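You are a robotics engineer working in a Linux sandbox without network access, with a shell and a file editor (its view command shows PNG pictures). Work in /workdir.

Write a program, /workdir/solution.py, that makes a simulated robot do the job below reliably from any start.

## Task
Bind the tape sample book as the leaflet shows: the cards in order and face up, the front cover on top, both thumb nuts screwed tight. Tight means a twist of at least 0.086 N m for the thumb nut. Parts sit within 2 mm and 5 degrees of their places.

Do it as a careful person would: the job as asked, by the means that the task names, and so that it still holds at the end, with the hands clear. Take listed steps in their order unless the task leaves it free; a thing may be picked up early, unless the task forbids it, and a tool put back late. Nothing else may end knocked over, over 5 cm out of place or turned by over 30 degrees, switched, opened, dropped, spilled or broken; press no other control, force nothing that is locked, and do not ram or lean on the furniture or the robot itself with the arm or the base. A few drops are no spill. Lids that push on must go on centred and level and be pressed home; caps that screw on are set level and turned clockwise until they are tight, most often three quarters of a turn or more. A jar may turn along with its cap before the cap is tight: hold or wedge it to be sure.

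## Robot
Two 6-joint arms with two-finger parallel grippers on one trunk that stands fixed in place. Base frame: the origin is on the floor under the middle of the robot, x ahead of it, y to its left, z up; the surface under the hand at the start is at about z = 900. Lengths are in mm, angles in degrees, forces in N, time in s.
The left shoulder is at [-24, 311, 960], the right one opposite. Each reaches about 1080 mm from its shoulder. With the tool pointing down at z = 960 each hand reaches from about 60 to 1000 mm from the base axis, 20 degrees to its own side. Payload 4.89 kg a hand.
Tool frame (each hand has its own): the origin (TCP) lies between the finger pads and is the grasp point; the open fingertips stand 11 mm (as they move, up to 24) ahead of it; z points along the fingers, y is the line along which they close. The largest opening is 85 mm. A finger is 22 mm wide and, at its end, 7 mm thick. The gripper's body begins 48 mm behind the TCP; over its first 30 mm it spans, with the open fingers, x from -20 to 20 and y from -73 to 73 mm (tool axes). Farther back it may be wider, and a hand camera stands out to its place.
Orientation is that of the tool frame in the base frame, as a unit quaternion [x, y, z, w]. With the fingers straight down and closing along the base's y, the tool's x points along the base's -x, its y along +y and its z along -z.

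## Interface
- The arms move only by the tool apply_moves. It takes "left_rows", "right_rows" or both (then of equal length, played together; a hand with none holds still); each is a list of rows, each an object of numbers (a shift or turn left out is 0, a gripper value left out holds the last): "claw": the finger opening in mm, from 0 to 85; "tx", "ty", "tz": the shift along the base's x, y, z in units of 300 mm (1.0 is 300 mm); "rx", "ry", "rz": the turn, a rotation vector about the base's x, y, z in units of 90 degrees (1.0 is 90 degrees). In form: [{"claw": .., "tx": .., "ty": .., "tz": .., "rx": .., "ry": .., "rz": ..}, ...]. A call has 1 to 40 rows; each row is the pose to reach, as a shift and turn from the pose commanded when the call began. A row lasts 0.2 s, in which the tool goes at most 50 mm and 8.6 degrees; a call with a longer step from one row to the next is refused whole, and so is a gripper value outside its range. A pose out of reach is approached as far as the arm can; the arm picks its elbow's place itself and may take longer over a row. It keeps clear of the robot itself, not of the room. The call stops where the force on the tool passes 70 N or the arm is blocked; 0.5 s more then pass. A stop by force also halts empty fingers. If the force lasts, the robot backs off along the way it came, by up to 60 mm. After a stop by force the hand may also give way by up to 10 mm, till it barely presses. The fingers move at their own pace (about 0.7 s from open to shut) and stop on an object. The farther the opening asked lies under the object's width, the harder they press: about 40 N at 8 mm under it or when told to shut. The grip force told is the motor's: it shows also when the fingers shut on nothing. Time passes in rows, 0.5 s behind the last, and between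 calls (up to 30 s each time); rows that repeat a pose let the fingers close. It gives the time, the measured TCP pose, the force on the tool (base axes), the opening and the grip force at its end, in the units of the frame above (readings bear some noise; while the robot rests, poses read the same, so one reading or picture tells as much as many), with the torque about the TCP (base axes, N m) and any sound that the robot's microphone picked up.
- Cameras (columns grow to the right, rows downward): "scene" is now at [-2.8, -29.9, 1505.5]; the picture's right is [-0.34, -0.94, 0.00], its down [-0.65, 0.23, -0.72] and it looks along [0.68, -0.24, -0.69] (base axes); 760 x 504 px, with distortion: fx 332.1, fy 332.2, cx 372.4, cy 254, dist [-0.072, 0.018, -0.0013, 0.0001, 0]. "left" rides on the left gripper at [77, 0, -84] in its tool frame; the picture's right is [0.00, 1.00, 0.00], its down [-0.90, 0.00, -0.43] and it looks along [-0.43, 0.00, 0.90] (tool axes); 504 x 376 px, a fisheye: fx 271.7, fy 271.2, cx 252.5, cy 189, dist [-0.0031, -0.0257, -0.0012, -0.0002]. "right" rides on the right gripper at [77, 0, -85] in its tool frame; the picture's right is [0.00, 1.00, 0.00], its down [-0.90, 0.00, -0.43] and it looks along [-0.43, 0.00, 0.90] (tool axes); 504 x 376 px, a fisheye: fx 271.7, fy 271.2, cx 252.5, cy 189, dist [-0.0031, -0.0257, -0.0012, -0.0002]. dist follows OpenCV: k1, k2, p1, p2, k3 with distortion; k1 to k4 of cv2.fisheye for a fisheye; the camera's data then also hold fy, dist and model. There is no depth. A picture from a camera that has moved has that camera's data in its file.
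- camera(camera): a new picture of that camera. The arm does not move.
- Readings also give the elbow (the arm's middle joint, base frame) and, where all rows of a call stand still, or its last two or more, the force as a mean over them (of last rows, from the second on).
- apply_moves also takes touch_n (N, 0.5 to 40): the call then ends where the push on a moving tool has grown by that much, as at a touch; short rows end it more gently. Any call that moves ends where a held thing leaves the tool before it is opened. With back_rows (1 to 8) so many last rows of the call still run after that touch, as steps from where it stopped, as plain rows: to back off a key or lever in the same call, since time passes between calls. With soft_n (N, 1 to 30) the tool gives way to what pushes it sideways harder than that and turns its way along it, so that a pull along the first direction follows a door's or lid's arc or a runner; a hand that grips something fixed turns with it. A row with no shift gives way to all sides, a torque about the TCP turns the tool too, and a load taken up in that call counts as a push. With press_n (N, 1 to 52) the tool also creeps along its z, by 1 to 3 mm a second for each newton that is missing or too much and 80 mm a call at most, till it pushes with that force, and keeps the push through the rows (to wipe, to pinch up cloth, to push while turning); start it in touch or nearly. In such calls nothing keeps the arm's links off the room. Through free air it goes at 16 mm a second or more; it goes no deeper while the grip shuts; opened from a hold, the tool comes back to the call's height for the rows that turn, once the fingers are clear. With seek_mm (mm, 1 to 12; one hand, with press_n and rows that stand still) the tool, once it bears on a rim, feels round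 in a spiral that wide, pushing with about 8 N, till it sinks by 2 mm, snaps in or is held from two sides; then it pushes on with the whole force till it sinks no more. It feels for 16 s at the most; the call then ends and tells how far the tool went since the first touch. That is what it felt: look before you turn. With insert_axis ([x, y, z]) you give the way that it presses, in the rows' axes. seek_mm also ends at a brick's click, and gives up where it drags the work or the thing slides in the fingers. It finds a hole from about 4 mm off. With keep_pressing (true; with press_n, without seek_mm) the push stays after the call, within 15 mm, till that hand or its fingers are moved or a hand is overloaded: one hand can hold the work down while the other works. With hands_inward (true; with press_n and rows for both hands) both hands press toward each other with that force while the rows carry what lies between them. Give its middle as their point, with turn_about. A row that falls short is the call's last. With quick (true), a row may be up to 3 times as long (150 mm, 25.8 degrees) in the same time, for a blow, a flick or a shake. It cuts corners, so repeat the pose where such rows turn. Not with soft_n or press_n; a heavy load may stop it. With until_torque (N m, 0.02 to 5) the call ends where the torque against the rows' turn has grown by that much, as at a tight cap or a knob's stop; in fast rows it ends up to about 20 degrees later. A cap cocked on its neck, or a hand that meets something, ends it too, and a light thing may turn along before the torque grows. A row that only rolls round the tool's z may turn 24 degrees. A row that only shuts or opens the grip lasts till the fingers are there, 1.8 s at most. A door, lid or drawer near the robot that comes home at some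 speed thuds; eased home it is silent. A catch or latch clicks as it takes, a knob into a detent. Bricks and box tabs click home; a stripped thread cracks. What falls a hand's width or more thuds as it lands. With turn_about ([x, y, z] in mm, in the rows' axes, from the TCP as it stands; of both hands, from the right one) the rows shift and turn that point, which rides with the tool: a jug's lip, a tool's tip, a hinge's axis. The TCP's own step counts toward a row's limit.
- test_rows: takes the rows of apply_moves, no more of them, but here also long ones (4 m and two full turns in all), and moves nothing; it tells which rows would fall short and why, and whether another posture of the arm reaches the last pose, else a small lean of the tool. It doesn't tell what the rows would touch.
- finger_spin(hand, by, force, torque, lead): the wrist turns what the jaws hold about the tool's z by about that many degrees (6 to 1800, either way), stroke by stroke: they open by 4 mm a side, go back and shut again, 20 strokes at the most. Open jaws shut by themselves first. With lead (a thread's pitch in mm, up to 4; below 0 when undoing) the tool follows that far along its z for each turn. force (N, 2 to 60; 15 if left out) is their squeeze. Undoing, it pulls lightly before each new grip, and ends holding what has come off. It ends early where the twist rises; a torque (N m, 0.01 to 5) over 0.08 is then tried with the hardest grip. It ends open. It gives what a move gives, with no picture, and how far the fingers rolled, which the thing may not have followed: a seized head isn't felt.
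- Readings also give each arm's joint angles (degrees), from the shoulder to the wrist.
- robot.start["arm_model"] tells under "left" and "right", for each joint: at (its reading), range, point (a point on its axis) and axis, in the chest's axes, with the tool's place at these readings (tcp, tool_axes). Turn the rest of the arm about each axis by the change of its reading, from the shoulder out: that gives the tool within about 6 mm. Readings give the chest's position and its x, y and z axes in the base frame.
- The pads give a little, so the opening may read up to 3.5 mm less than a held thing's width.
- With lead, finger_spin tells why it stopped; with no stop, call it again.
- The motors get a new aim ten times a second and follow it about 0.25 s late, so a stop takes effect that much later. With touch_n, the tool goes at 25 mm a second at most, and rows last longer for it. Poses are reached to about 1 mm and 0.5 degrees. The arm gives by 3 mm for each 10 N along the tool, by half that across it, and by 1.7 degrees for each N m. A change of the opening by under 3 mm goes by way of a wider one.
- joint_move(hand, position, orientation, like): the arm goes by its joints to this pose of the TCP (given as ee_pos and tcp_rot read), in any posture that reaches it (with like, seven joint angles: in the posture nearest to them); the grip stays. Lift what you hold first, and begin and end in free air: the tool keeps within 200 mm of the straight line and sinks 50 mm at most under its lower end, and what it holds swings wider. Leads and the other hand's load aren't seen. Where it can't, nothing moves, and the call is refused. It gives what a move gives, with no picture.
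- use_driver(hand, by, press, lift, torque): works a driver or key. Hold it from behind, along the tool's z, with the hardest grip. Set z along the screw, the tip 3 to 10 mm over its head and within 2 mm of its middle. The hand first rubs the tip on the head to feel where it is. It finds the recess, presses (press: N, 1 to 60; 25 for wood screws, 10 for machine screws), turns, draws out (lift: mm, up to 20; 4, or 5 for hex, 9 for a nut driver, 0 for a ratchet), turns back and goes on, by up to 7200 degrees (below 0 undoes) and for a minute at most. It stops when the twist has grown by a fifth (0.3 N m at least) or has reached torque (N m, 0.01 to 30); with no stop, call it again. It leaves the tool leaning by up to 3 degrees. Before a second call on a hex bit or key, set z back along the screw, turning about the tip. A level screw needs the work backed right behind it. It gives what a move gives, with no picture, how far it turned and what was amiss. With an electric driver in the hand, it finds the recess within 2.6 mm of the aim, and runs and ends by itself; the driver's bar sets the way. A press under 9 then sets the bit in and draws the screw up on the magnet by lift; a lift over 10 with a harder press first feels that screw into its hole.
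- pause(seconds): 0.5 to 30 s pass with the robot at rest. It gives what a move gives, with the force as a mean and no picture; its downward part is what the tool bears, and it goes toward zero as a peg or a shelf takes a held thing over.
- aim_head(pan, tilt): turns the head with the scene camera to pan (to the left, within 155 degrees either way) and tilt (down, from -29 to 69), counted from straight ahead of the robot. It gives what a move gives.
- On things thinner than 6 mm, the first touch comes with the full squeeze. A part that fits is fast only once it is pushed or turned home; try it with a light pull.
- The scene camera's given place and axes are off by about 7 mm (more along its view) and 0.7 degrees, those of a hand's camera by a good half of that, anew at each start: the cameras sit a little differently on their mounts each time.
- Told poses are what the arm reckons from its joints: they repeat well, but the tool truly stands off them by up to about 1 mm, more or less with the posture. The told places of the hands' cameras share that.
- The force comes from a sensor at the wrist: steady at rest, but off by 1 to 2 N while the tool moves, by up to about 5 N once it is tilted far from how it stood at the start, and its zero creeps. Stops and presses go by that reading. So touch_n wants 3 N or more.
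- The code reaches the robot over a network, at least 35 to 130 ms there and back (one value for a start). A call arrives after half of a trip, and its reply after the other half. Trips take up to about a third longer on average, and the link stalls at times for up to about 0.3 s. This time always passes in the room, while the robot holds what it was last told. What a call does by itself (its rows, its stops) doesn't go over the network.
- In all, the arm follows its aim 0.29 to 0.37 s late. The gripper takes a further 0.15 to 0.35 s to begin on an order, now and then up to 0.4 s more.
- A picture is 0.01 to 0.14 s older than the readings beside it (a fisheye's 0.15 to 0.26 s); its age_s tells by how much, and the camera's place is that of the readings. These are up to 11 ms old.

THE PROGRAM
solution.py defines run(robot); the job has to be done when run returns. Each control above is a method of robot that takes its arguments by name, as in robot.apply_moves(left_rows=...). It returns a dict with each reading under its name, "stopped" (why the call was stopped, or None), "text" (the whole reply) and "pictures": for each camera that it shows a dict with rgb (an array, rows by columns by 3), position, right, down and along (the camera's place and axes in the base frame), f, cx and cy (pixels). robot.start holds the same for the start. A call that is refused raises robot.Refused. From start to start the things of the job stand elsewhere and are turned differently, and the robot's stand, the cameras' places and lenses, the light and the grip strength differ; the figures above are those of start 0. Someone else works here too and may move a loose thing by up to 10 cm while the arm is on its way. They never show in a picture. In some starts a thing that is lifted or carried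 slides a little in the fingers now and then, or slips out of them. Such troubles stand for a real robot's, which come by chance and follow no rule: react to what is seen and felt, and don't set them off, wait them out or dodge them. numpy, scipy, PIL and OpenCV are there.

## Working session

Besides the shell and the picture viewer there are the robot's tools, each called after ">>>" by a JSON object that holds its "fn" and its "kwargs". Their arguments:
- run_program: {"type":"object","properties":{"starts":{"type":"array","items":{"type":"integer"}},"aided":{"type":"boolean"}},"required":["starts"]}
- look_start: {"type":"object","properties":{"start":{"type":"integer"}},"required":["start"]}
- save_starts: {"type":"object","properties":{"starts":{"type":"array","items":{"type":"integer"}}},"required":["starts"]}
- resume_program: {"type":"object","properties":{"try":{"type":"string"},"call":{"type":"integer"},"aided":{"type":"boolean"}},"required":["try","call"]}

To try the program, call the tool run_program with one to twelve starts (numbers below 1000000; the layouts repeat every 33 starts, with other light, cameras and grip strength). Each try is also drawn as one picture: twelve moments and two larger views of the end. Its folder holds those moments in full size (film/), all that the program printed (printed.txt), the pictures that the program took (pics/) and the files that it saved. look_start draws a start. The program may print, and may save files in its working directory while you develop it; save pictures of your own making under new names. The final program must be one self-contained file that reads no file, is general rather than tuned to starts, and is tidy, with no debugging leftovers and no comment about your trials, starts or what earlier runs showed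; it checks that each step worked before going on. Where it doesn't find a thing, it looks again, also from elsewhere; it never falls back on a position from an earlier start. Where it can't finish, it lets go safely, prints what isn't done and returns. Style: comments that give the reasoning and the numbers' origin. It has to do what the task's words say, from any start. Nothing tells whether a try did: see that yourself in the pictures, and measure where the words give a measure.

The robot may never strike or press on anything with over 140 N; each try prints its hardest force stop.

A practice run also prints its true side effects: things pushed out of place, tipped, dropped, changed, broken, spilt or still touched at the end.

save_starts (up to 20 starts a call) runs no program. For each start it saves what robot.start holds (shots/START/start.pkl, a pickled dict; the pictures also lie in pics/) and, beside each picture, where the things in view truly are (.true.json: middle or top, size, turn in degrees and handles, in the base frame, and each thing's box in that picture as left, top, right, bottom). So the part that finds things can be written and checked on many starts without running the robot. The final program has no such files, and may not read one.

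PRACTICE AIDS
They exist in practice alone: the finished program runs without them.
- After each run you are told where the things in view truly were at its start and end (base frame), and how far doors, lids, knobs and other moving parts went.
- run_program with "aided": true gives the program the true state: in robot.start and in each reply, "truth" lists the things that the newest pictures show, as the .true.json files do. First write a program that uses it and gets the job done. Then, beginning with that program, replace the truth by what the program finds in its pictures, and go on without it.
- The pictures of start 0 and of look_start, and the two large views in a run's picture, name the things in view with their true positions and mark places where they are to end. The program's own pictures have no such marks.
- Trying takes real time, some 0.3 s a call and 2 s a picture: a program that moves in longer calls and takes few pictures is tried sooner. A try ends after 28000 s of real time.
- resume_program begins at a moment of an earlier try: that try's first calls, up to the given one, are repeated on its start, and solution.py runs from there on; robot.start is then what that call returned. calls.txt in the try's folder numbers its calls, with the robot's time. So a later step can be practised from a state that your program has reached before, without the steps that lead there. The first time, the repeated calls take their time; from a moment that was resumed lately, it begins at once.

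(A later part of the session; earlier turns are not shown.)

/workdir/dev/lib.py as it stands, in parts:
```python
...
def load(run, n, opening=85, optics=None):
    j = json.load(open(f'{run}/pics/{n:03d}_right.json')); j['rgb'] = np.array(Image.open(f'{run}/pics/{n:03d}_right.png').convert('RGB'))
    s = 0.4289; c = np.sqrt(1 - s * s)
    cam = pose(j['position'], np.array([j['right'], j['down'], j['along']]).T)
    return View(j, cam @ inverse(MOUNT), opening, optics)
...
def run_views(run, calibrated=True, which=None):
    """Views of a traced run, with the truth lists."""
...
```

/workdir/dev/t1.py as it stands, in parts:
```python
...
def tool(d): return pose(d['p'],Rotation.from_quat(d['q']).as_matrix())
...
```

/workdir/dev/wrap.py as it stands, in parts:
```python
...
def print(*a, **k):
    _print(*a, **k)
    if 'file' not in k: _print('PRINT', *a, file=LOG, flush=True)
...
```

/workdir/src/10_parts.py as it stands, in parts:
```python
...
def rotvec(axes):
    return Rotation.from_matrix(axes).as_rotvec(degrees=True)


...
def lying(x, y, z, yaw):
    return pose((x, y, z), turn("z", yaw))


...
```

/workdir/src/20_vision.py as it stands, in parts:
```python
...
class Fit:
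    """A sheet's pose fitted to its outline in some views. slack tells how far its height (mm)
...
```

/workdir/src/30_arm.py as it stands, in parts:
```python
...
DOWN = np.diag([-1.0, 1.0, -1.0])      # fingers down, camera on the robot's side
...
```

```bash
cd /workdir; cat > /tmp/a.py <<'E'
exec(open('/workdir/dev/lib.py').read())
rows=[]
for s in (25, 29, 30):
    V,o = run_views(f'020_start{s}')
    print(s, o.wood, len(V), [V[i].who for i in range(12)])
    rows.append(np.hstack([V[i].rgb for i in (1,2,3)]))
Image.fromarray(np.vstack(rows)).save('/tmp/m.png')
E
python3 /tmp/a.py
```

```text
25 [ 0.01 -0.66] 21 ['look<survey<prepare<_p', 'look<survey<prepare<_p', 'look<survey<prepare<_p', 'look<survey<prepare<_p', 'look<survey<prepare<_p', 'look<survey<prepare<_p', 'look<survey<prepare<_p', 'look<survey<prepare<_p', 'look<survey<prepare<_p', 'look<survey<prepare<_p', 'look<survey<prepare<_p', 'look<survey<prepare<_p']
29 [ 0.   -0.61] 21 ['look<survey<prepare<_p', 'look<survey<prepare<_p', 'look<survey<prepare<_p', 'look<survey<prepare<_p', 'look<survey<prepare<_p', 'look<survey<prepare<_p', 'look<survey<prepare<_p', 'look<survey<prepare<_p', 'look<survey<prepare<_p', 'look<survey<prepare<_p', 'look<survey<prepare<_p', 'look<survey<prepare<_p']
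30 [ 0.19 -0.48] 25 ['look<survey<prepare<_p', 'look<survey<prepare<_p', 'look<survey<prepare<_p', 'look<survey<prepare<_p', 'look<prepare<_p', 'look<prepare<_p', 'look<prepare<_p', 'look<close_look<sight<bind', 'look<transfer<bind<_p', 'look<close_look<sight<bind', 'look<transfer<bind<_p', 'look<close_look<sight<bind']
```

View /tmp/m.png

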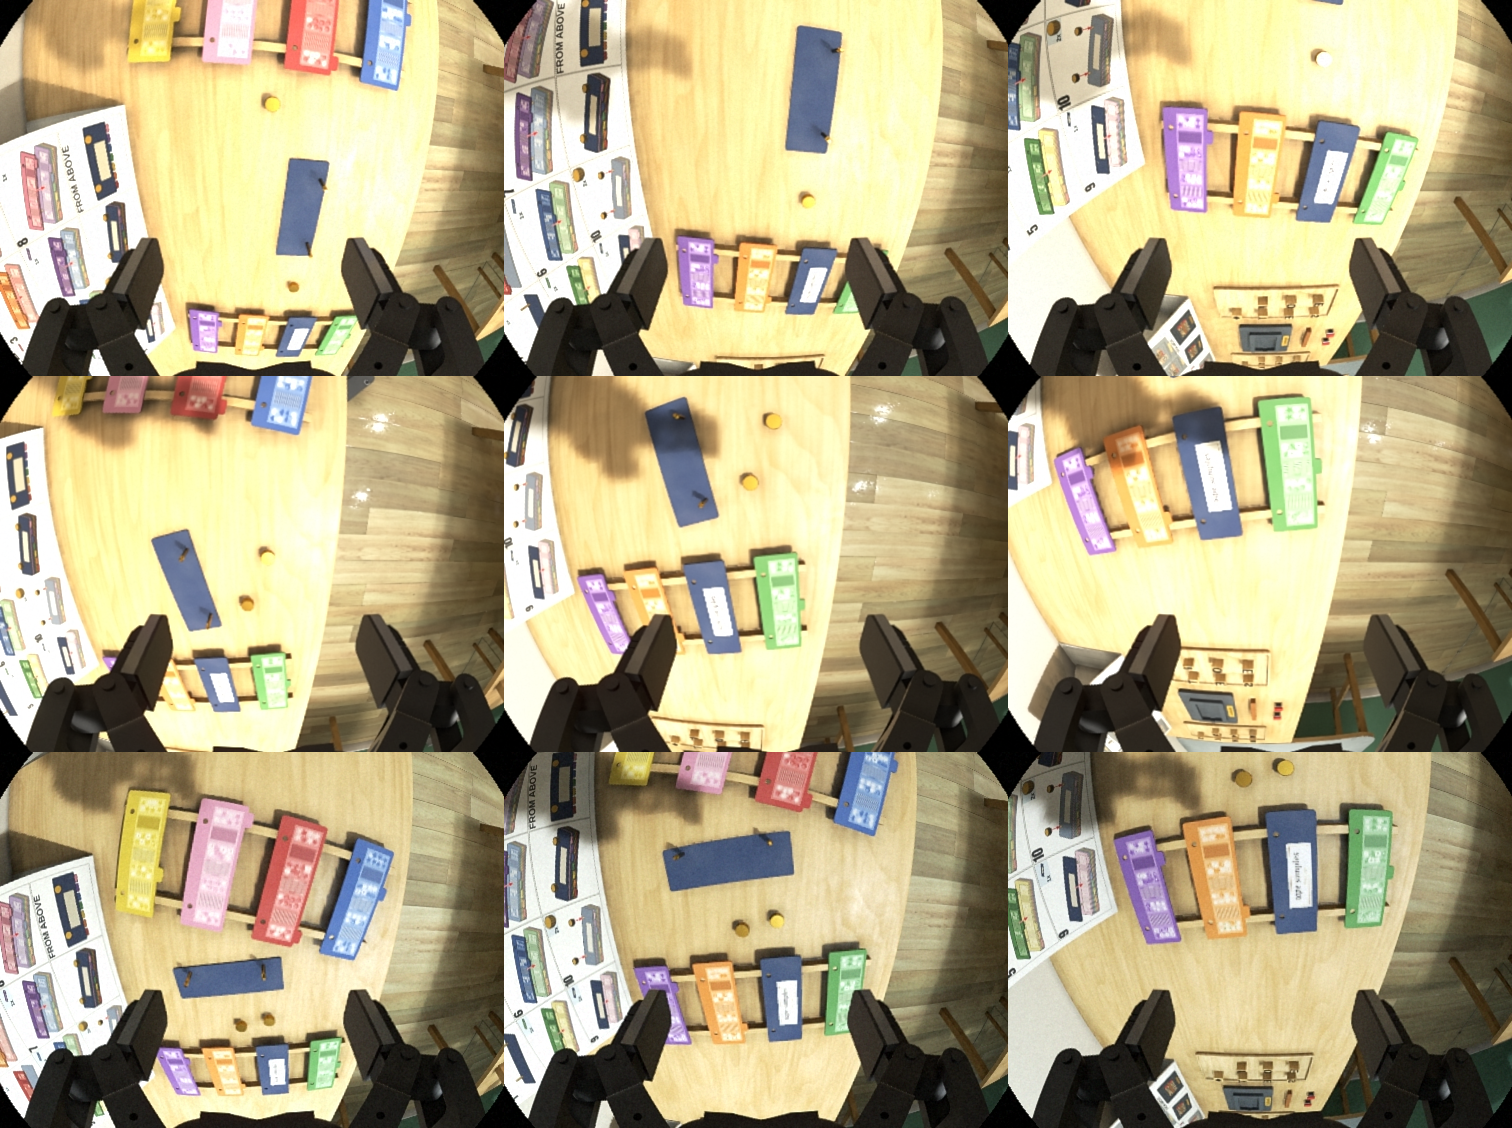

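```bash
cd /workdir; grep -n "STEP\|PRINT" runs/020_start5/log.txt | cut -c1-100; awk '/STEP bind yellow/,/PRINT Trouble: the yellow/' runs/020_start5/log.txt | head -60 | cut -c1-150 | grep -v "Fit settled"
```

```text
1:STEP prepare
38:STEP bind red
76:STEP bind orange
91:PRINT Trouble: stopped in row 9 (right hand): the held thing left the tool; the commanded pose is
142:STEP bind yellow
254:PRINT Trouble: the yellow sheet doesn't go onto the posts
372:PRINT Trouble: the yellow sheet doesn't go onto the posts
492:PRINT Trouble: the yellow sheet doesn't go onto the posts
582:STEP bind green
619:STEP bind blue
656:STEP bind purple
690:STEP bind pink
747:STEP bind front
853:PRINT Not done: put on the front sheet, screw on nut 1, screw on nut 2, tighten nut 1, tighten n
STEP bind yellow
84 t135 R apply move<travel<close_look<sight [627.9, -399.9, 966.1] F [-0.4, 0.2, -0.6] Mz -0.02 w 84.8 j -11.6 -4.8  
85 t138 R apply travel<close_look<sight<sight_book [633.1, -400.4, 960.5] F [1.8, 1.0, -0.2] Mz 0.07 w 84.8 j -10.8 -3.5  
86 camera look<close_look<sight<sight_book 27
      Fit close_look orange [ 628.26 -399.98  909.62] yaw 173.15 tilt 0.60 share 1.00 [22, 0, 47, 40]
87 t140 R apply move<travel<survey<search [633.3, -400.5, 969.8] F [1.2, 1.2, -0.6] Mz 0.07 w 84.8 j -10.8 -3.5  
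88 t144 R apply travel<survey<search<sight [370.0, -300.1, 1130.3] F [0.2, -0.3, -0.5] Mz 0.0 w 84.8 j -2.8 -2.8  
89 camera look<survey<search<sight 28
90 t146 R apply travel<survey<search<sight [520.6, -300.2, 1129.8] F [-0.5, -0.3, -0.9] Mz -0.01 w 84.8 j -1.7 -1.7  
91 camera look<survey<search<sight 29
92 t148 R apply travel<survey<search<sight [680.6, -299.5, 1130.0] F [-0.4, 0.3, -0.2] Mz 0.0 w 84.8 j -1.2 -1.2  
93 camera look<survey<search<sight 30
94 t150 R apply travel<survey<search<sight [819.9, -300.3, 1129.5] F [-0.8, 0.0, -1.1] Mz 0.0 w 84.8 j -1.2 -1.2  
95 camera look<survey<search<sight 31
96 t156 R apply travel<close_look<sight<sight_book [635.2, -399.2, 1021.5] F [2.0, 0.4, -0.6] Mz 0.03 w 84.8 j -9.6 -0.4  
97 t157 R apply travel<close_look<sight<sight_book [634.7, -399.1, 960.4] F [1.5, 0.4, -0.3] Mz 0.02 w 84.8 j -9.6 -0.4  
98 camera look<close_look<sight<sight_book 32
      Fit close_look orange [ 628.28 -400.09  909.99] yaw 173.09 tilt 0.66 share 1.00 [22, 0, 47, 38]
99 t159 R apply move<travel<close_look<sight [634.7, -399.1, 973.3] F [1.6, 1.0, -1.2] Mz 0.05 w 84.8 j -9.6 -0.4  
100 t162 R apply travel<close_look<sight<bind [357.3, -490.7, 967.4] F [1.8, 0.9, -0.6] Mz 0.03 w 84.8 j -27.4 -29.7  
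101 camera look<close_look<sight<bind 33
      Fit close_look yellow [ 352.23 -491.62  916.8 ] yaw -174.26 tilt 0.24 share 1.00 [22, 0, 47, 39]
102 t164 R apply move<travel<survey<search [357.1, -490.4, 969.6] F [1.8, 0.5, -0.3] Mz 0.01 w 84.8 j -27.4 -29.7  
103 t168 R apply travel<survey<search<sight [370.7, -299.8, 1130.2] F [0.5, 0.4, -0.6] Mz -0.01 w 84.8 j -2.5 -2.6  
104 camera look<survey<search<sight 34
105 t170 R apply travel<survey<search<sight [519.9, -299.8, 1130.1] F [-0.6, -0.5, -0.3] Mz -0.01 w 84.8 j -1.7 -1.8  
106 camera look<survey<search<sight 35
107 t172 R apply travel<survey<search<sight [680.1, -300.4, 1130.0] F [0.2, 0.2, -0.3] Mz -0.01 w 84.8 j -1.3 -1.4  
108 camera look<survey<search<sight 36
109 t174 R apply travel<survey<search<sight [819.6, -299.8, 1130.2] F [-0.4, -0.1, -0.6] Mz 0.01 w 84.8 j -1.1 -1.2  
110 camera look<survey<search<sight 37
111 t180 R apply travel<close_look<sight<bind [440.9, -439.6, 1118.4] F [1.6, 0.6, -0.3] Mz 0.0 w 84.8 j -16.7 -20.4  
112 t182 R apply travel<close_look<sight<bind [357.0, -491.9, 965.8] F [1.3, 0.5, -0.1] Mz 0.01 w 84.8 j -27.4 -30.5  
113 camera look<close_look<sight<bind 38
      Fit close_look yellow [ 352.02 -491.45  916.73] yaw -174.26 tilt 1.00 share 1.00 [22, 0, 47, 38]
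114 t184 R apply move<travel<close_on<transfer [356.8, -491.9, 946.3] F [0.8, 0.4, -0.5] Mz 0.02 w 68.0 j -27.4 -30.5  
115 t187 R apply lower<close_on<transfer<bind [356.9, -491.9, 930.5] F [1.4, 0.8, -0.8] Mz 0.02 w 68.0 j -27.4 -30.5  
116 t189 R apply set_claw<close_on<transfer<bind [356.9, -491.8, 930.7] F [1.4, 1.1, -0.8] Mz 0.04 w 52.0 j -27.4 -30.5  
117 t191 R apply move<travel<transfer<bind [356.5, -491.7, 978.9] F [1.0, 0.6, -1.2] Mz 0.01 w 52.0 j -27.4 -30.4  
118 t195 R apply travel<transfer<bind<_p [645.4, -319.8, 980.1] F [1.5, 0.3, -0.7] Mz 0.01 w 52.0 j -3.0 5.5  
119 camera look<transfer<bind<_p 39
      TRUE yellow swatch card [641.0, -317.0, 965.0] 172.0 3
      Fit in_hand yellow [ 639.5  -319.71  966.64] yaw 172.39 tilt 2.96 share 1.02 [22, 0, 21, 18]
      Fit check_book orange [ 628.2  -400.72  908.12] yaw 173.26 tilt 2.78 share 1.00 [22, 0, 31, 18]
120 t198 R apply travel<thread<transfer<bind [635.7, -399.5, 957.8] F [1.7, 0.4, -0.7] Mz 0.03 w 52.0 j -9.4 0.2  
121 camera look<thread<transfer<bind 40
      TRUE yellow swatch card [631.0, -397.0, 943.0] 172.0 4
      Fit in_hand yellow [ 629.95 -399.66  944.37] yaw 172.22 tilt 4.00 share 1.03 [22, 0, 21, 18]
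122 t200 R apply lower<thread<transfer<bind [635.9, -399.6, 953.8] F [1.3, 0.9, -0.1] Mz 0.04 w 52.0 j -9.4 0.3 STOP stopped in row 7 (right hand): th
123 t202 R apply lower<thread<transfer<bind [635.9, -399.6, 953.4] F [0.7, 0.9, -0.5] Mz 0.04 w 52.0 j -9.4 0.3 STOP stopped in row 4 (right hand): th
124 t203 R apply move<rise<thread<transfer [635.8, -399.6, 970.4] F [1.6, 0.2, -1.4] Mz -0.01 w 52.0 j -9.5 0.2  
125 t204 R apply move<travel<thread<transfer [635.0, -399.0, 957.6] F [1.2, 0.9, -0.2] Mz 0.05 w 52.0 j -9.3 0.0  
126 camera look<thread<transfer<bind 41
      Fit in_hand yellow [ 629.28 -399.24  944.22] yaw 172.70 tilt 4.04 share 1.03 [22, 0, 22, 18]
127 t207 R apply lower<thread<transfer<bind [635.0, -399.2, 949.3] F [1.3, 0.4, -0.3] Mz 0.03 w 52.0 j -9.3 0.0 STOP stopped in row 11 (right hand): t
128 t209 R apply lower<thread<transfer<bind [635.9, -399.2, 947.8] F [0.9, 0.6, -0.5] Mz 0.0 w 52.0 j -9.3 0.1  
129 camera look<thread<transfer<bind 42
      TRUE yellow swatch card [631.0, -396.0, 933.0] 173.0 4
      Fit in_hand yellow [ 630.21 -399.35  934.13] yaw 172.77 tilt 4.76 share 1.03 [22, 0, 22, 18]
130 t210 R apply move<rise<thread<transfer [635.1, -398.8, 970.4] F [1.3, 0.6, -1.1] Mz 0.02 w 52.0 j -9.2 0.1  
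```

```bash
cd /workdir; sed -n 690,790p runs/020_start5/log.txt | cut -c1-150 | grep -v "Fit settled\|survey"; cat > /tmp/a.py <<'E'
exec(open('/workdir/dev/lib.py').read())
V,o = run_views('020_start5')
R = pickle.load(open('runs/020_start5/views.pkl','rb'))
for i in range(38,50):
    v=V[i]; t=[t for t in v.truth if t['name'].startswith('yellow')][0]
    print(i, v.who, v.tool[:3,3], rotvec(v.tool[:3,:3]@DOWN.T), t['centre'], t['yaw'], t['tilt'], t['foot_top_z'])
print(t)
Image.fromarray(np.hstack([V[i].rgb for i in (38,39,42)])).save('/tmp/m.png')
E
python3 /tmp/a.py
```

```text
STEP bind pink
467 t716 R apply move<travel<close_look<sight [631.1, -401.2, 971.8] F [-0.2, -0.1, -0.8] Mz -0.03 w 84.8 j -11.8 -3.5  
468 camera look<close_look<sight<sight_book 143
      Fit close_look purple [ 631.02 -400.87  921.77] yaw 171.68 tilt 0.07 share 1.00 [22, 22, 47, 40]
469 t719 R apply travel<close_look<sight<bind [343.5, -403.5, 967.0] F [0.8, 0.2, -0.5] Mz -0.02 w 84.8 j -24.9 -30.3  
470 camera look<close_look<sight<bind 144
      Fit close_look pink [ 343.31 -403.6   916.62] yaw -174.31 tilt 0.49 share 1.00 [22, 22, 47, 39]
471 t720 R apply move<travel<close_on<transfer [343.4, -403.3, 948.0] F [0.1, 0.4, -0.1] Mz -0.01 w 68.0 j -24.8 -30.2  
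472 t723 R apply lower<close_on<transfer<bind [343.7, -403.4, 931.7] F [0.3, -0.1, 0.1] Mz -0.02 w 68.0 j -24.8 -30.7  
473 t725 R apply set_claw<close_on<transfer<bind [343.6, -403.3, 931.7] F [0.6, 0.1, 0.0] Mz -0.02 w 52.0 j -24.8 -30.7  
474 t727 R apply move<travel<transfer<bind [343.5, -403.1, 976.3] F [0.6, -0.4, -1.0] Mz -0.03 w 52.0 j -24.8 -30.7  
475 t730 R apply travel<transfer<bind<_p [642.7, -321.8, 980.3] F [0.3, -0.3, -0.8] Mz -0.02 w 52.0 j -3.5 4.9  
476 camera look<transfer<bind<_p 145
      TRUE pink swatch card [643.0, -319.0, 964.0] 172.0 0
      Fit in_hand pink [ 642.3 -321.7  965.5] yaw 171.44 tilt 0.38 share 0.98 [22, 22, 30, 10]
      Fit check_book purple [ 631.07 -401.06  921.87] yaw 171.54 tilt 0.12 share 0.91 [22, 0, 35, 16]
477 t734 R apply travel<thread<transfer<bind [631.2, -401.4, 958.9] F [0.2, -0.7, -0.2] Mz -0.01 w 52.0 j -11.7 -3.7  
478 camera look<thread<transfer<bind 146
      TRUE pink swatch card [631.0, -398.0, 943.0] 172.0 0
      Fit in_hand pink [ 630.72 -401.31  944.  ] yaw 171.96 tilt 0.16 share 1.01 [22, 22, 31, 15]
479 t737 R apply lower<thread<transfer<bind [631.3, -401.4, 949.1] F [-0.2, -0.3, -0.5] Mz -0.02 w 52.0 j -11.7 -3.7  
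480 camera look<thread<transfer<bind 147
      TRUE pink swatch card [631.0, -398.0, 933.0] 172.0 0
      Fit in_hand pink [ 630.82 -401.28  934.29] yaw 171.94 tilt 0.24 share 1.00 [22, 22, 31, 13]
481 t738 R apply lower<transfer<bind<_p [631.5, -401.5, 945.1] F [0.6, 0.3, 2.6] Mz -0.02 w 52.0 j -11.6 -3.7  
482 t740 R apply set_claw<transfer<bind<_p [631.3, -401.5, 943.3] F [0.1, -0.2, -0.5] Mz -0.03 w 67.7 j -11.8 -3.9  
483 t742 R apply move<travel<close_look<sight [630.9, -401.2, 974.9] F [0.3, -0.1, -0.7] Mz -0.03 w 85.1 j -11.7 -3.3  
484 camera look<close_look<sight<bind 148
      TRUE pink swatch card [632.0, -398.0, 927.0] 172.0 3
      Fit close_look pink [ 631.43 -401.57  928.43] yaw 171.72 tilt 3.29 share 1.00 [22, 22, 47, 39]
485 t743 R apply move<travel<press_home<bind [630.8, -401.1, 978.7] F [0.1, -0.2, -1.0] Mz -0.02 w 85.1 j -11.7 -3.3  
486 t744 R apply travel<press_home<bind<_p [629.6, -411.5, 979.3] F [0.1, -0.1, -0.5] Mz -0.03 w 0.0 j -12.8 -4.5  
487 t748 R apply lower<press_home<bind<_p [630.4, -411.4, 952.5] F [0.5, -0.2, 0.7] Mz -0.02 w 0.0 j -12.7 -4.4 STOP stopped in row 18 (right hand): t
488 t750 R apply lower<press_home<bind<_p [630.4, -411.4, 952.5] F [0.6, -0.5, 0.6] Mz -0.03 w 0.0 j -12.7 -4.4 STOP stopped in row 5 (right hand): th
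489 t751 R apply move<rise<press_home<bind [630.2, -411.3, 978.8] F [0.2, -0.5, -0.6] Mz -0.03 w 0.0 j -12.7 -4.4  
490 t753 R apply travel<close_look<sight<bind [631.6, -401.1, 975.4] F [-0.6, 0.0, -0.1] Mz -0.01 w 84.8 j -11.6 -3.3  
491 camera look<close_look<sight<bind 149
      Fit close_look pink [ 631.48 -401.6   928.28] yaw 171.69 tilt 2.82 share 1.00 [22, 22, 47, 39]
492 t754 R apply move<travel<press_home<bind [631.4, -401.1, 979.2] F [0.3, 0.5, -0.6] Mz -0.02 w 84.8 j -11.6 -3.3  
493 t756 R apply travel<press_home<bind<_p [630.3, -411.5, 979.2] F [0.2, -0.3, -0.5] Mz -0.03 w 0.0 j -12.8 -4.4  
494 t760 R apply lower<press_home<bind<_p [629.8, -411.1, 952.7] F [0.7, 0.2, 0.4] Mz -0.01 w 0.0 j -12.7 -4.4 STOP stopped in row 18 (right hand): th
495 t761 R apply lower<press_home<bind<_p [629.8, -411.1, 952.7] F [0.6, -0.1, 1.2] Mz -0.02 w 0.0 j -12.7 -4.4 STOP stopped in row 5 (right hand): th
496 t763 R apply move<rise<press_home<bind [629.7, -411.0, 978.5] F [0.8, -0.5, -1.2] Mz -0.03 w 0.0 j -12.7 -4.4  
497 t764 R apply travel<close_look<sight<bind [631.0, -401.1, 974.6] F [0.0, -0.4, -0.8] Mz -0.02 w 85.1 j -11.5 -3.1  
498 camera look<close_look<sight<bind 150
      Fit close_look pink [ 631.1  -401.71  928.42] yaw 171.66 tilt 2.82 share 1.00 [22, 22, 47, 39]
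499 t766 R apply move<travel<press_home<bind [631.2, -401.0, 978.9] F [0.3, -0.3, -1.5] Mz -0.03 w 85.1 j -11.5 -3.1  
500 t767 R apply travel<press_home<bind<_p [629.7, -411.3, 979.2] F [-0.1, 0.3, -0.8] Mz -0.03 w 0.0 j -12.7 -4.4  
501 t771 R apply lower<press_home<bind<_p [630.0, -411.0, 952.8] F [0.8, -0.2, 0.8] Mz -0.03 w 0.0 j -12.7 -4.3 STOP stopped in row 18 (right hand): t
502 t772 R apply lower<press_home<bind<_p [630.0, -411.0, 952.7] F [1.0, 0.0, 1.1] Mz -0.03 w 0.0 j -12.7 -4.3 STOP stopped in row 4 (right hand): the
503 t774 R apply move<rise<press_home<bind [629.6, -411.5, 978.8] F [0.1, -0.6, -1.1] Mz -0.02 w 0.0 j -12.7 -4.4  
504 t775 R apply travel<close_look<sight<bind [630.9, -401.7, 974.7] F [0.3, -0.2, -0.4] Mz -0.02 w 85.1 j -11.7 -3.4  
505 camera look<close_look<sight<bind 151
      Fit close_look pink [ 631.31 -401.62  927.96] yaw 171.68 tilt 2.91 share 1.00 [22, 22, 47, 39]
STEP bind front
506 t777 R apply move<travel<close_look<sight [630.7, -401.7, 973.9] F [-0.1, -0.3, -0.4] Mz -0.02 w 85.1 j -11.7 -3.4  
507 camera look<close_look<sight<sight_book 152
      Fit close_look pink [ 631.08 -401.69  928.17] yaw 171.68 tilt 2.94 share 1.00 [22, 22, 47, 39]
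508 t779 R apply travel<close_look<sight<bind [827.7, -300.4, 966.5] F [0.3, -0.6, -1.1] Mz -0.02 w 85.1 j -1.1 -2.9  
509 camera look<close_look<sight<bind 153
      Fit close_look front [ 827.45 -300.06  918.27] yaw -177.88 tilt 0.88 share 0.95 [22, 22, 47, 40]
510 t781 R apply move<travel<close_on<transfer [827.5, -300.4, 947.8] F [0.7, -0.2, -0.5] Mz -0.02 w 68.4 j -1.1 -3.3  
511 t783 R apply lower<close_on<transfer<bind [827.2, -300.0, 932.1] F [0.6, -0.1, -0.7] Mz -0.01 w 68.4 j -1.0 -3.2  
512 t786 R apply set_claw<close_on<transfer<bind [827.2, -300.0, 932.1] F [0.7, -0.3, -0.7] Mz -0.01 w 52.0 j -1.0 -3.2  
513 t788 R apply move<travel<transfer<bind [827.2, -300.1, 975.6] F [0.0, -0.6, -1.0] Mz -0.03 w 52.0 j -1.0 -3.2  
514 t790 R apply travel<transfer<bind<_p [642.9, -322.7, 979.2] F [0.7, -0.5, -0.9] Mz -0.03 w 52.0 j -3.5 4.8  
515 camera look<transfer<bind<_p 154
      TRUE front cover [643.0, -323.0, 963.0] 172.0 0
      Fit in_hand front [ 642.88 -322.51  965.49] yaw 171.65 tilt 0.27 share 1.04 [22, 22, 31, 22]
      Fit check_book pink [ 631.2  -402.48  926.73] yaw 172.80 tilt 1.25 share 0.99 [22, 0, 38, 17]
516 t793 R apply travel<thread<transfer<bind [631.1, -402.2, 958.5] F [0.6, -0.3, -1.2] Mz -0.03 w 52.0 j -11.7 -3.3  
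517 camera look<thread<transfer<bind 155
      TRUE front cover [631.0, -403.0, 942.0] 172.0 0
      Fit in_hand front [ 631.25 -402.14  944.29] yaw 171.48 tilt 1.18 share 0.99 [22, 22, 31, 18]
518 t796 R apply lower<thread<transfer<bind [631.4, -402.2, 954.1] F [0.7, 0.0, -1.1] Mz -0.01 w 52.0 j -11.6 -3.3 STOP stopped in row 9 (right hand):
519 t798 R apply lower<thread<transfer<bind [630.9, -401.6, 949.8] F [0.0, -0.2, 0.2] Mz -0.03 w 52.0 j -11.8 -3.5 STOP stopped in row 7 (right hand):
520 t799 R apply lower<thread<transfer<bind [631.0, -401.6, 949.3] F [0.4, -0.1, 0.9] Mz -0.03 w 52.0 j -11.6 -3.2  
521 camera look<thread<transfer<bind 156
      TRUE front cover [631.0, -402.0, 933.0] 172.0 1
      Fit in_hand front [ 631.01 -401.6   935.37] yaw 171.55 tilt 0.62 share 0.99 [22, 22, 31, 17]
522 t800 R apply lower<transfer<bind<_p [630.9, -401.6, 948.7] F [1.0, 0.0, 5.6] Mz -0.02 w 52.0 j -11.5 -3.2  
523 t802 R apply set_claw<transfer<bind<_p [630.9, -401.6, 948.9] F [0.7, 0.0, -0.3] Mz -0.03 w 68.0 j -11.5 -3.2  
524 t804 R apply move<travel<close_look<sight [631.2, -401.7, 976.0] F [0.4, -0.2, -1.1] Mz -0.03 w 84.8 j -11.9 -3.6  
525 camera look<close_look<sight<bind 157
      TRUE front cover [631.0, -402.0, 930.0] 172.0 4
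      Fit close_look front [ 631.09 -401.45  932.73] yaw 171.55 tilt 3.95 share 0.96 [22, 22, 47, 41]
526 t805 R apply move<travel<press_home<bind [631.0, -401.7, 978.7] F [0.5, -0.4, -0.9] Mz -0.03 w 84.8 j -11.9 -3.6  
527 t807 R apply travel<press_home<bind<_p [629.6, -412.0, 979.2] F [-0.2, -0.4, -0.4] Mz -0.03 w 0.0 j -12.9 -4.5  
528 t810 R apply lower<press_home<bind<_p [629.8, -412.3, 957.5] F [0.8, -0.1, 1.1] Mz -0.02 w 0.0 j -12.9 -4.5 STOP stopped in row 15 (right hand): t
529 t812 R apply lower<press_home<bind<_p [629.7, -411.9, 957.5] F [-0.1, -0.5, 1.0] Mz -0.02 w 0.0 j -12.7 -4.3 STOP stopped in row 4 (right hand): t
530 t813 R apply move<rise<press_home<bind [629.5, -411.9, 978.8] F [0.1, -0.7, -0.7] Mz -0.05 w 0.0 j -12.7 -4.3  
531 t815 R apply travel<close_look<sight<bind [631.3, -401.2, 977.6] F [0.5, -0.6, -0.6] Mz -0.04 w 85.1 j -11.6 -3.1  
532 camera look<close_look<sight<bind 158
      Fit close_look front [ 631.26 -401.59  932.6 ] yaw 171.50 tilt 4.06 share 0.95 [22, 22, 47, 40]
533 t816 R apply move<travel<press_home<bind [630.9, -401.1, 979.4] F [0.3, -0.6, -0.9] Mz -0.03 w 85.1 j -11.6 -3.1  
534 t818 R apply travel<press_home<bind<_p [629.8, -411.5, 979.2] F [0.5, -0.1, -0.6] Mz -0.02 w 0.0 j -12.7 -4.2  
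38 look<close_look<sight<bind [ 357.  -491.9  965.8] [-1.97 26.49  5.78] [352.0, -488.0, 915.0] -174.0 0 [914.0, 917.0]
39 look<transfer<bind<_p [ 645.4 -319.8  980.1] [-1.39 28.64 -8.12] [641.0, -317.0, 965.0] 172.0 3 [959.0, 970.0]
40 look<thread<transfer<bind [ 635.7 -399.5  957.8] [-2.32 29.11 -8.23] [631.0, -397.0, 943.0] 172.0 4 [936.0, 949.0]
41 look<thread<transfer<bind [ 635.  -399.   957.6] [-2.43 28.86 -7.88] [630.0, -396.0, 942.0] 173.0 4 [936.0, 948.0]
42 look<thread<transfer<bind [ 635.9 -399.2  947.8] [-2.43 28.97 -7.88] [631.0, -396.0, 933.0] 173.0 4 [926.0, 939.0]
43 look<thread<transfer<bind [ 637.3 -399.2  957.7] [-1.97 28.86 -8.23] [632.0, -396.0, 942.0] 172.0 4 [936.0, 948.0]
44 look<thread<transfer<bind [ 633.1 -399.   957. ] [-1.97 28.75 -8.23] [628.0, -396.0, 942.0] 172.0 4 [936.0, 948.0]
45 look<thread<transfer<bind [ 633.9 -399.5  957. ] [-2.44 28.99 -8.35] [629.0, -397.0, 942.0] 172.0 4 [935.0, 948.0]
46 look<thread<transfer<bind [ 633.4 -399.7  947.3] [-2.44 28.99 -8.35] [628.0, -397.0, 932.0] 172.0 4 [926.0, 938.0]
47 look<thread<transfer<bind [ 636.1 -397.5  958. ] [-2.55 28.97 -7.88] [631.0, -395.0, 943.0] 173.0 4 [937.0, 949.0]
48 look<thread<transfer<bind [ 634.6 -400.3  958.3] [-3.02 28.77 -8.58] [630.0, -398.0, 943.0] 172.0 5 [937.0, 949.0]
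49 look<thread<transfer<bind [ 634.2 -400.3  948. ] [-3.13 28.74 -8.  ] [629.0, -398.0, 933.0] 173.0 5 [927.0, 939.0]
{'name': 'yellow swatch card', 'centre': [629.0, -398.0, 933.0], 'size': [150.0, 59.0, 3.0], 'yaw': 173.0, 'tilt': 5, 'foot_top_z': [927.0, 939.0]}
```

View /tmp/m.png

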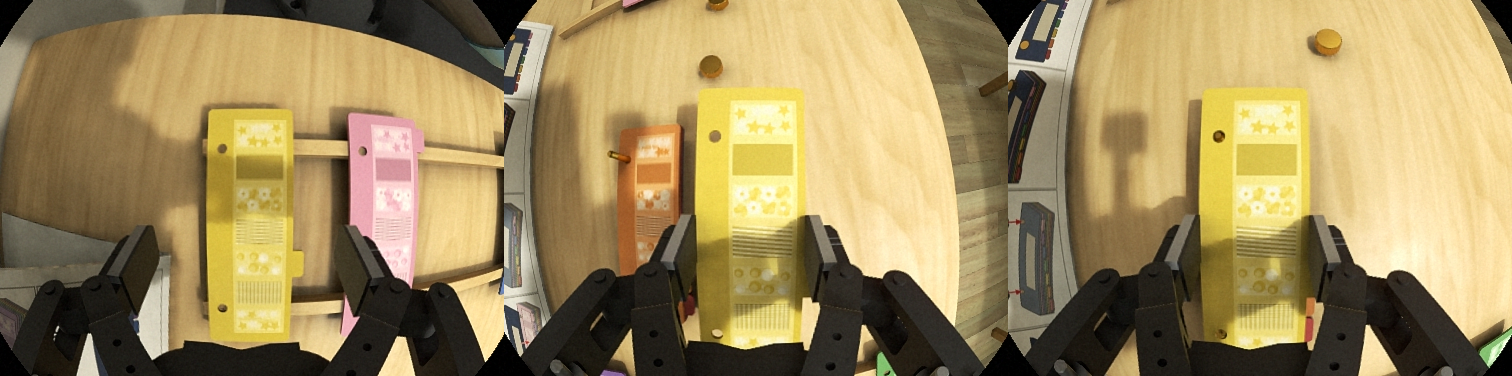

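```bash
cd /workdir; cat > /tmp/a.py <<'E'
exec(open('/workdir/dev/lib.py').read())
V,o = run_views('020_start5')
for i in (143,147,148,151,157,len(V)-1):
    v=V[i]
    print(i, [(t['name'].split()[0], t['centre'], t['yaw'], t['tilt'], t['foot_top_z']) for t in v.truth if t['name'].split()[0] in ('pink','purple','front')])
f=Fit([V[148]],'pink',lying(631.4,-401.6,928,171.7)).frame; print(f)
def crop(v): return cv2.resize(v.rgb[60:330,130:380], None, fx=2, fy=2, interpolation=cv2.INTER_CUBIC)
Image.fromarray(np.hstack([crop(V[i]) for i in (143,148,157)])).save('/tmp/m.png')
E
python3 /tmp/a.py; ls runs/020_start5/film; grep -n "^48[0-9]" runs/020_start5/calls.txt | cut -c1-400 | head -5
```

```text
143 [('purple', [632.0, -398.0, 920.0], 172.0, 0, [919.0, 922.0]), ('pink', [343.0, -400.0, 915.0], -174.0, 0, [914.0, 917.0]), ('front', [827.0, -300.0, 916.0], -178.0, 0, [914.0, 918.0])]
147 [('purple', [632.0, -398.0, 920.0], 172.0, 0, [919.0, 922.0]), ('pink', [631.0, -398.0, 933.0], 172.0, 0, [931.0, 935.0]), ('front', [827.0, -300.0, 916.0], -178.0, 0, [914.0, 918.0])]
148 [('purple', [632.0, -398.0, 920.0], 172.0, 0, [919.0, 922.0]), ('pink', [632.0, -398.0, 927.0], 172.0, 3, [921.0, 932.0]), ('front', [827.0, -300.0, 916.0], -178.0, 0, [914.0, 918.0])]
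151 [('purple', [632.0, -398.0, 920.0], 172.0, 0, [919.0, 922.0]), ('pink', [632.0, -398.0, 927.0], 172.0, 3, [922.0, 932.0]), ('front', [827.0, -300.0, 916.0], -178.0, 0, [914.0, 918.0])]
157 [('purple', [632.0, -398.0, 920.0], 172.0, 0, [918.0, 921.0]), ('pink', [632.0, -399.0, 927.0], 172.0, 4, [921.0, 932.0]), ('front', [631.0, -402.0, 930.0], 172.0, 4, [924.0, 936.0])]
165 [('purple', [632.0, -398.0, 920.0], 172.0, 0, [918.0, 921.0]), ('pink', [632.0, -399.0, 927.0], 172.0, 3, [921.0, 932.0]), ('front', [631.0, -402.0, 930.0], 172.0, 3, [924.0, 936.0])]
[[  -0.99   -0.14    0.04  631.41]
 [   0.14   -0.99    0.04 -401.56]
 [   0.04    0.04    1.    928.47]
 [   0.      0.      0.      1.  ]]
00_0s.png
01_47s.png
02_71s.png
03_110s.png
04_157s.png
05_225s.png
06_280s.png
07_387s.png
08_533s.png
09_703s.png
10_779s.png
11_907s.png
480:480 736.7 s camera
481:481 738.3 s apply_moves
482:482 739.8 s apply_moves
483:483 741.5 s apply_moves
484:484 741.6 s camera
```

View /tmp/m.png

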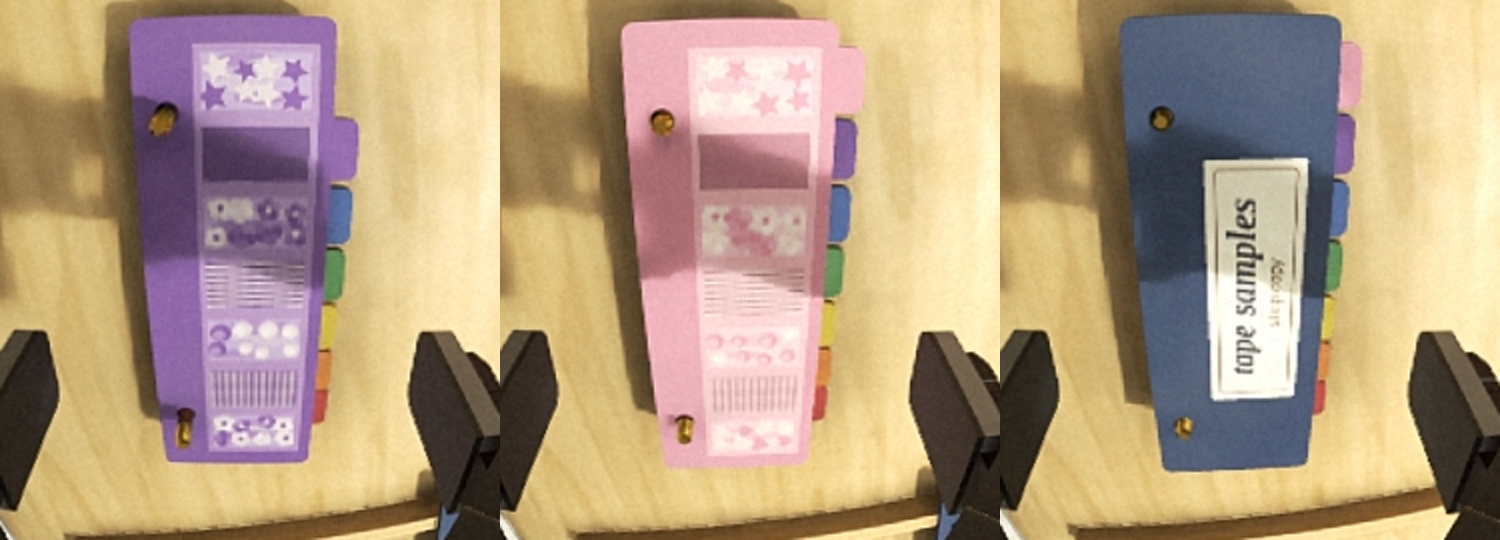

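```bash
cd /workdir; awk '/STEP tighten 0/,0' runs/020_start2/log.txt | grep -v "Fit settled\|set_claw" | cut -c1-215 | head -75
```

```text
STEP tighten 0
264 t647 R apply travel<close_look<sight<sight_book [654.2, -314.7, 977.6] F [0.2, -0.6, 0.4] Mz 0.01 w 84.7 j -2.7 38.8  
265 camera look<close_look<sight<sight_book 80
      Fit close_look front [ 654.22 -314.98  928.98] yaw 138.39 tilt 0.29 share 0.80 [22, 17, 33, 38]
266 t651 R apply travel<sight_nut<nut_on<tighten [745.0, -361.1, 976.3] F [-0.2, 0.0, 0.0] Mz -0.01 w 84.7 j -6.3 -6.1  
267 camera look<sight_nut<nut_on<tighten 81
      NutFit sight_nut [ 680.53 -361.15  930.5 ] share 1.00 True
268 t652 R apply move<travel<straddle<tighten [745.1, -361.0, 978.4] F [-0.2, -0.3, -0.2] Mz -0.01 w 84.7 j -6.3 -6.1  
269 t656 R apply travel<straddle<tighten<_p [680.4, -361.0, 978.8] F [-0.4, -0.3, 0.0] Mz -0.01 w 31.7 j -7.1 -97.2  
270 t658 R apply travel<straddle<tighten<_p [680.4, -360.9, 975.8] F [-0.1, -0.1, 0.6] Mz -0.01 w 31.7 j -7.1 -97.2  
271 t660 R apply lower<straddle<tighten<_p [680.3, -360.7, 957.5] F [-0.4, -0.2, 0.3] Mz 0.01 w 31.7 j -7.0 -97.1  
272 t664 L apply move<hold_book<tighten<_p [554.9, -211.3, 1074.0] F [0.3, -0.6, -0.6] Mz 0.0 w 0.0 j 42.5 -9.3  
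273 t666 L apply move<hold_book<tighten<_p [607.2, -256.7, 975.5] F [0.4, 0.4, -0.8] Mz -0.06 w 0.0 j 42.4 -9.4  
274 t668 L apply move<hold_book<tighten<_p [607.0, -257.4, 962.9] F [0.2, -0.4, -0.1] Mz 0.0 w 0.0 j 42.4 -9.4  
275 t670 L apply lower<hold_book<tighten<_p [606.6, -257.3, 956.7] F [0.3, -0.8, 0.7] Mz 0.02 w 0.0 j 42.3 -9.9 STOP stopped in row 12 (left hand): the force on the tool changed by as much as was asked; the commande
276 t672 L apply lower<hold_book<tighten<_p [606.5, -257.2, 956.7] F [0.5, -1.0, 0.5] Mz 0.03 w 0.0 j 42.3 -9.9 STOP stopped in row 5 (left hand): the force on the tool changed by as much as was asked; the commanded
277 t674 L apply press<hold_book<tighten<_p [606.3, -257.0, 956.4] F [-3.5, 2.8, 15.6] Mz 0.02 w 0.0 j 42.3 -9.9  
278 t682 R finge spin<tighten<_p [681.0, -362.3, 958.3] F [-0.2, -0.4, -0.1] Mz 0.01 w 26.4 j -7.2 22.8  [('fingers rolled', 120.0), ('strokes', 2)]
279 t687 R apply move<tighten<_p [679.8, -361.0, 957.9] F [-0.3, -0.4, 0.3] Mz 0.0 w 32.4 j -7.1 -97.2  
280 t695 R finge spin<tighten<_p [680.8, -361.8, 957.6] F [-0.3, -0.2, 0.4] Mz 0.0 w 26.4 j -7.1 22.7  [('fingers rolled', 120.0), ('strokes', 2)]
281 t699 R apply move<tighten<_p [680.2, -360.9, 958.0] F [-0.6, -0.4, -0.2] Mz 0.01 w 32.4 j -7.1 -97.1  
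282 t724 R finge spin<tighten<_p [679.1, -361.6, 958.4] F [-0.7, -0.6, -0.4] Mz 0.0 w 26.4 j -7.0 29.4 STOP the twist at the wrist rose to the torque asked for [('fingers rolled', 90.0), ('strokes', 4)]
283 t728 R apply move<tighten<_p [680.8, -361.5, 957.7] F [-0.4, -0.6, 0.1] Mz 0.0 w 32.4 j -7.1 -96.7  
284 t729 R pause rest<measure_twist<tighten<_p [680.8, -361.5, 957.7] F [-0.5, -0.8, 0.0] Mz 0.01 w 32.4 j -7.1 -96.7  
286 t732 R apply measure_twist<tighten<_p [680.1, -361.5, 958.1] F [-2.8, 0.2, 2.4] Mz 0.17 w 17.5 j -7.0 -96.3  
287 t733 R apply measure_twist<tighten<_p [680.2, -361.6, 958.1] F [-2.8, 0.0, 2.2] Mz 0.17 w 17.5 j -7.1 -95.1  
288 t734 R apply measure_twist<tighten<_p [680.3, -361.5, 958.0] F [-3.7, -1.9, 2.4] Mz 0.17 w 17.5 j -7.0 -93.9  
289 t735 R apply measure_twist<tighten<_p [680.4, -361.6, 958.0] F [-3.8, -2.3, 2.0] Mz 0.16 w 17.5 j -7.0 -93.0  
290 t736 R apply measure_twist<tighten<_p [680.4, -361.4, 958.0] F [-4.4, -1.4, 1.7] Mz 0.15 w 17.5 j -6.9 -92.2  
291 t737 R apply measure_twist<tighten<_p [680.5, -361.3, 958.0] F [-3.8, -1.5, 1.9] Mz 0.16 w 17.5 j -7.1 -91.0  
292 t738 R apply measure_twist<tighten<_p [680.5, -361.5, 958.0] F [-3.0, 0.3, 1.8] Mz 0.13 w 17.5 j -7.1 -89.7  
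293 t739 R pause rest<measure_twist<tighten<_p [680.5, -361.5, 958.0] F [-3.0, 0.2, 1.8] Mz 0.11 w 17.5 j -7.1 -89.6  
295 t742 R pause rest<let_go<tighten<_p [681.4, -360.6, 957.3] F [-0.2, -0.9, -0.3] Mz 0.0 w 32.4 j -6.9 -89.5  
296 t743 L apply move<rise<lift_left_hand<let_go [606.8, -257.5, 976.2] F [0.1, -0.7, -0.3] Mz 0.01 w 0.0 j 42.3 -9.9  
297 t745 L apply move<lift_left_hand<let_go<tighten [555.5, -210.9, 1074.5] F [-0.6, -0.2, -1.2] Mz 0.02 w 0.0 j 42.4 -9.8  
298 t749 L apply move<lift_left_hand<let_go<tighten [350.1, 329.2, 1180.0] F [0.4, 0.1, 0.5] Mz -0.01 w 0.0 j -8.8 -8.7  
300 t752 R apply move<rise<let_go<tighten [681.8, -361.2, 976.7] F [-0.2, -0.3, 0.0] Mz -0.01 w 46.3 j -7.0 -89.5  
PRINT Nut 1 bears a twist of 0.10 N m.
301 t756 R apply travel<close_look<sight<sight_book [654.5, -315.1, 982.6] F [-0.4, -0.1, -0.8] Mz 0.0 w 85.2 j -2.8 27.9  
302 t758 R apply travel<close_look<sight<sight_book [654.4, -315.2, 978.1] F [-0.2, -0.6, 0.2] Mz 0.0 w 85.2 j -2.8 38.8  
303 camera look<close_look<sight<sight_book 82
      TRUE orange swatch card [657.0, -313.0, 908.0] 138.0 0
      TRUE yellow swatch card [657.0, -313.0, 911.0] 138.0 0
      TRUE green swatch card [657.0, -313.0, 914.0] 138.0 0
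      TRUE front cover [655.0, -316.0, 927.0] 138.0 0
      Fit close_look front [ 654.64 -315.82  928.68] yaw 138.05 tilt 0.39 share 0.79 [22, 18, 33, 36]
304 t762 R apply travel<sight_nut<nut_on<tighten [745.5, -362.1, 976.0] F [0.0, 0.0, -0.3] Mz 0.0 w 85.2 j -6.4 -6.5  
305 camera look<sight_nut<nut_on<tighten 83
      NutFit sight_nut [ 680.66 -361.54  930.5 ] share 1.00 True
306 t763 R apply move<travel<straddle<tighten [745.6, -361.6, 978.3] F [-0.5, -0.3, 0.3] Mz -0.02 w 85.2 j -6.4 -6.4  
307 t768 R apply travel<straddle<tighten<_p [681.2, -361.6, 978.4] F [-0.1, -0.2, 0.0] Mz 0.01 w 31.9 j -7.1 -96.7  
308 t769 R apply travel<straddle<tighten<_p [681.0, -362.0, 976.3] F [0.0, -0.7, -0.3] Mz 0.01 w 31.9 j -6.9 -97.0  
309 t771 R apply lower<straddle<tighten<_p [680.5, -361.8, 958.0] F [-0.1, -0.3, 0.0] Mz 0.0 w 31.9 j -6.9 -97.0  
310 t775 L apply move<hold_book<tighten<_p [556.5, -211.2, 1074.0] F [-0.3, 0.0, -0.7] Mz 0.0 w 0.0 j 42.3 -9.8  
311 t777 L apply move<hold_book<tighten<_p [608.1, -257.2, 975.2] F [0.1, 0.5, 0.0] Mz -0.05 w 0.0 j 42.2 -9.9  
312 t779 L apply move<hold_book<tighten<_p [608.1, -256.9, 962.4] F [0.3, -0.3, -0.6] Mz 0.01 w 0.0 j 42.2 -9.9  
313 t782 L apply lower<hold_book<tighten<_p [607.6, -257.5, 956.7] F [0.1, 0.1, 0.7] Mz -0.02 w 0.0 j 42.2 -10.4 STOP stopped in row 11 (left hand): the force on the tool changed by as much as was asked; the command
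314 t783 L apply lower<hold_book<tighten<_p [607.6, -257.4, 956.7] F [-0.2, -0.5, 0.2] Mz 0.01 w 0.0 j 42.2 -10.1 STOP stopped in row 5 (left hand): the force on the tool changed by as much as was asked; the command
315 t785 L apply press<hold_book<tighten<_p [607.3, -257.2, 956.4] F [-0.8, 1.1, 15.4] Mz 0.0 w 0.0 j 42.2 -10.1  
316 t798 R finge spin<tighten<_p [679.7, -361.3, 959.2] F [0.4, -0.2, -0.2] Mz 0.0 w 26.4 j -6.8 -74.0 STOP the twist at the wrist rose to the torque asked for [('fingers rolled', 1.0), ('strokes', 2)]
317 t800 R apply move<tighten<_p [680.7, -361.3, 957.4] F [-0.1, -0.5, -0.6] Mz 0.0 w 32.4 j -6.9 -96.8  
318 t801 R pause rest<measure_twist<tighten<_p [680.6, -361.2, 957.5] F [0.2, -0.3, -0.5] Mz 0.0 w 32.4 j -6.9 -96.7  
320 t804 R apply measure_twist<tighten<_p [681.1, -361.2, 957.8] F [0.4, -0.8, 1.7] Mz 0.19 w 17.3 j -6.9 -96.1  
321 t805 R pause rest<measure_twist<tighten<_p [681.1, -361.2, 957.8] F [0.6, -1.3, 1.9] Mz 0.18 w 17.3 j -6.9 -96.0  
323 t808 R pause rest<let_go<tighten<_p [680.8, -361.1, 957.1] F [-0.2, -0.1, 0.2] Mz 0.0 w 32.4 j -6.9 -96.0  
324 t809 L apply move<rise<lift_left_hand<let_go [607.8, -257.7, 976.4] F [-0.8, -0.1, -0.8] Mz 0.01 w 0.0 j 42.2 -10.1  
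325 t811 L apply move<lift_left_hand<let_go<tighten [556.4, -211.5, 1074.7] F [0.4, 0.0, -0.9] Mz -0.04 w 0.0 j 42.3 -10.0  
326 t815 L apply move<lift_left_hand<let_go<tighten [350.4, 329.2, 1179.7] F [0.2, 0.3, 0.9] Mz -0.01 w 0.0 j -8.5 -8.5  
328 t818 R apply move<rise<let_go<tighten [681.0, -362.1, 976.7] F [-0.1, -0.8, -0.1] Mz -0.01 w 46.3 j -7.0 -96.1  
PRINT Nut 1 bears a twist of 0.18 N m.
STEP tighten 1
329 t822 R apply travel<close_look<sight<sight_book [654.8, -316.3, 983.6] F [0.2, -0.5, 0.1] Mz 0.0 w 85.2 j -2.9 21.1  
330 t824 R apply travel<close_look<sight<sight_book [654.8, -316.2, 978.1] F [-0.6, -0.8, -0.2] Mz 0.01 w 85.2 j -2.9 39.1  
331 camera look<close_look<sight<sight_book 84
      Fit close_look front [ 655.07 -316.09  928.65] yaw 138.34 tilt 0.19 share 0.80 [22, 18, 33, 38]
```

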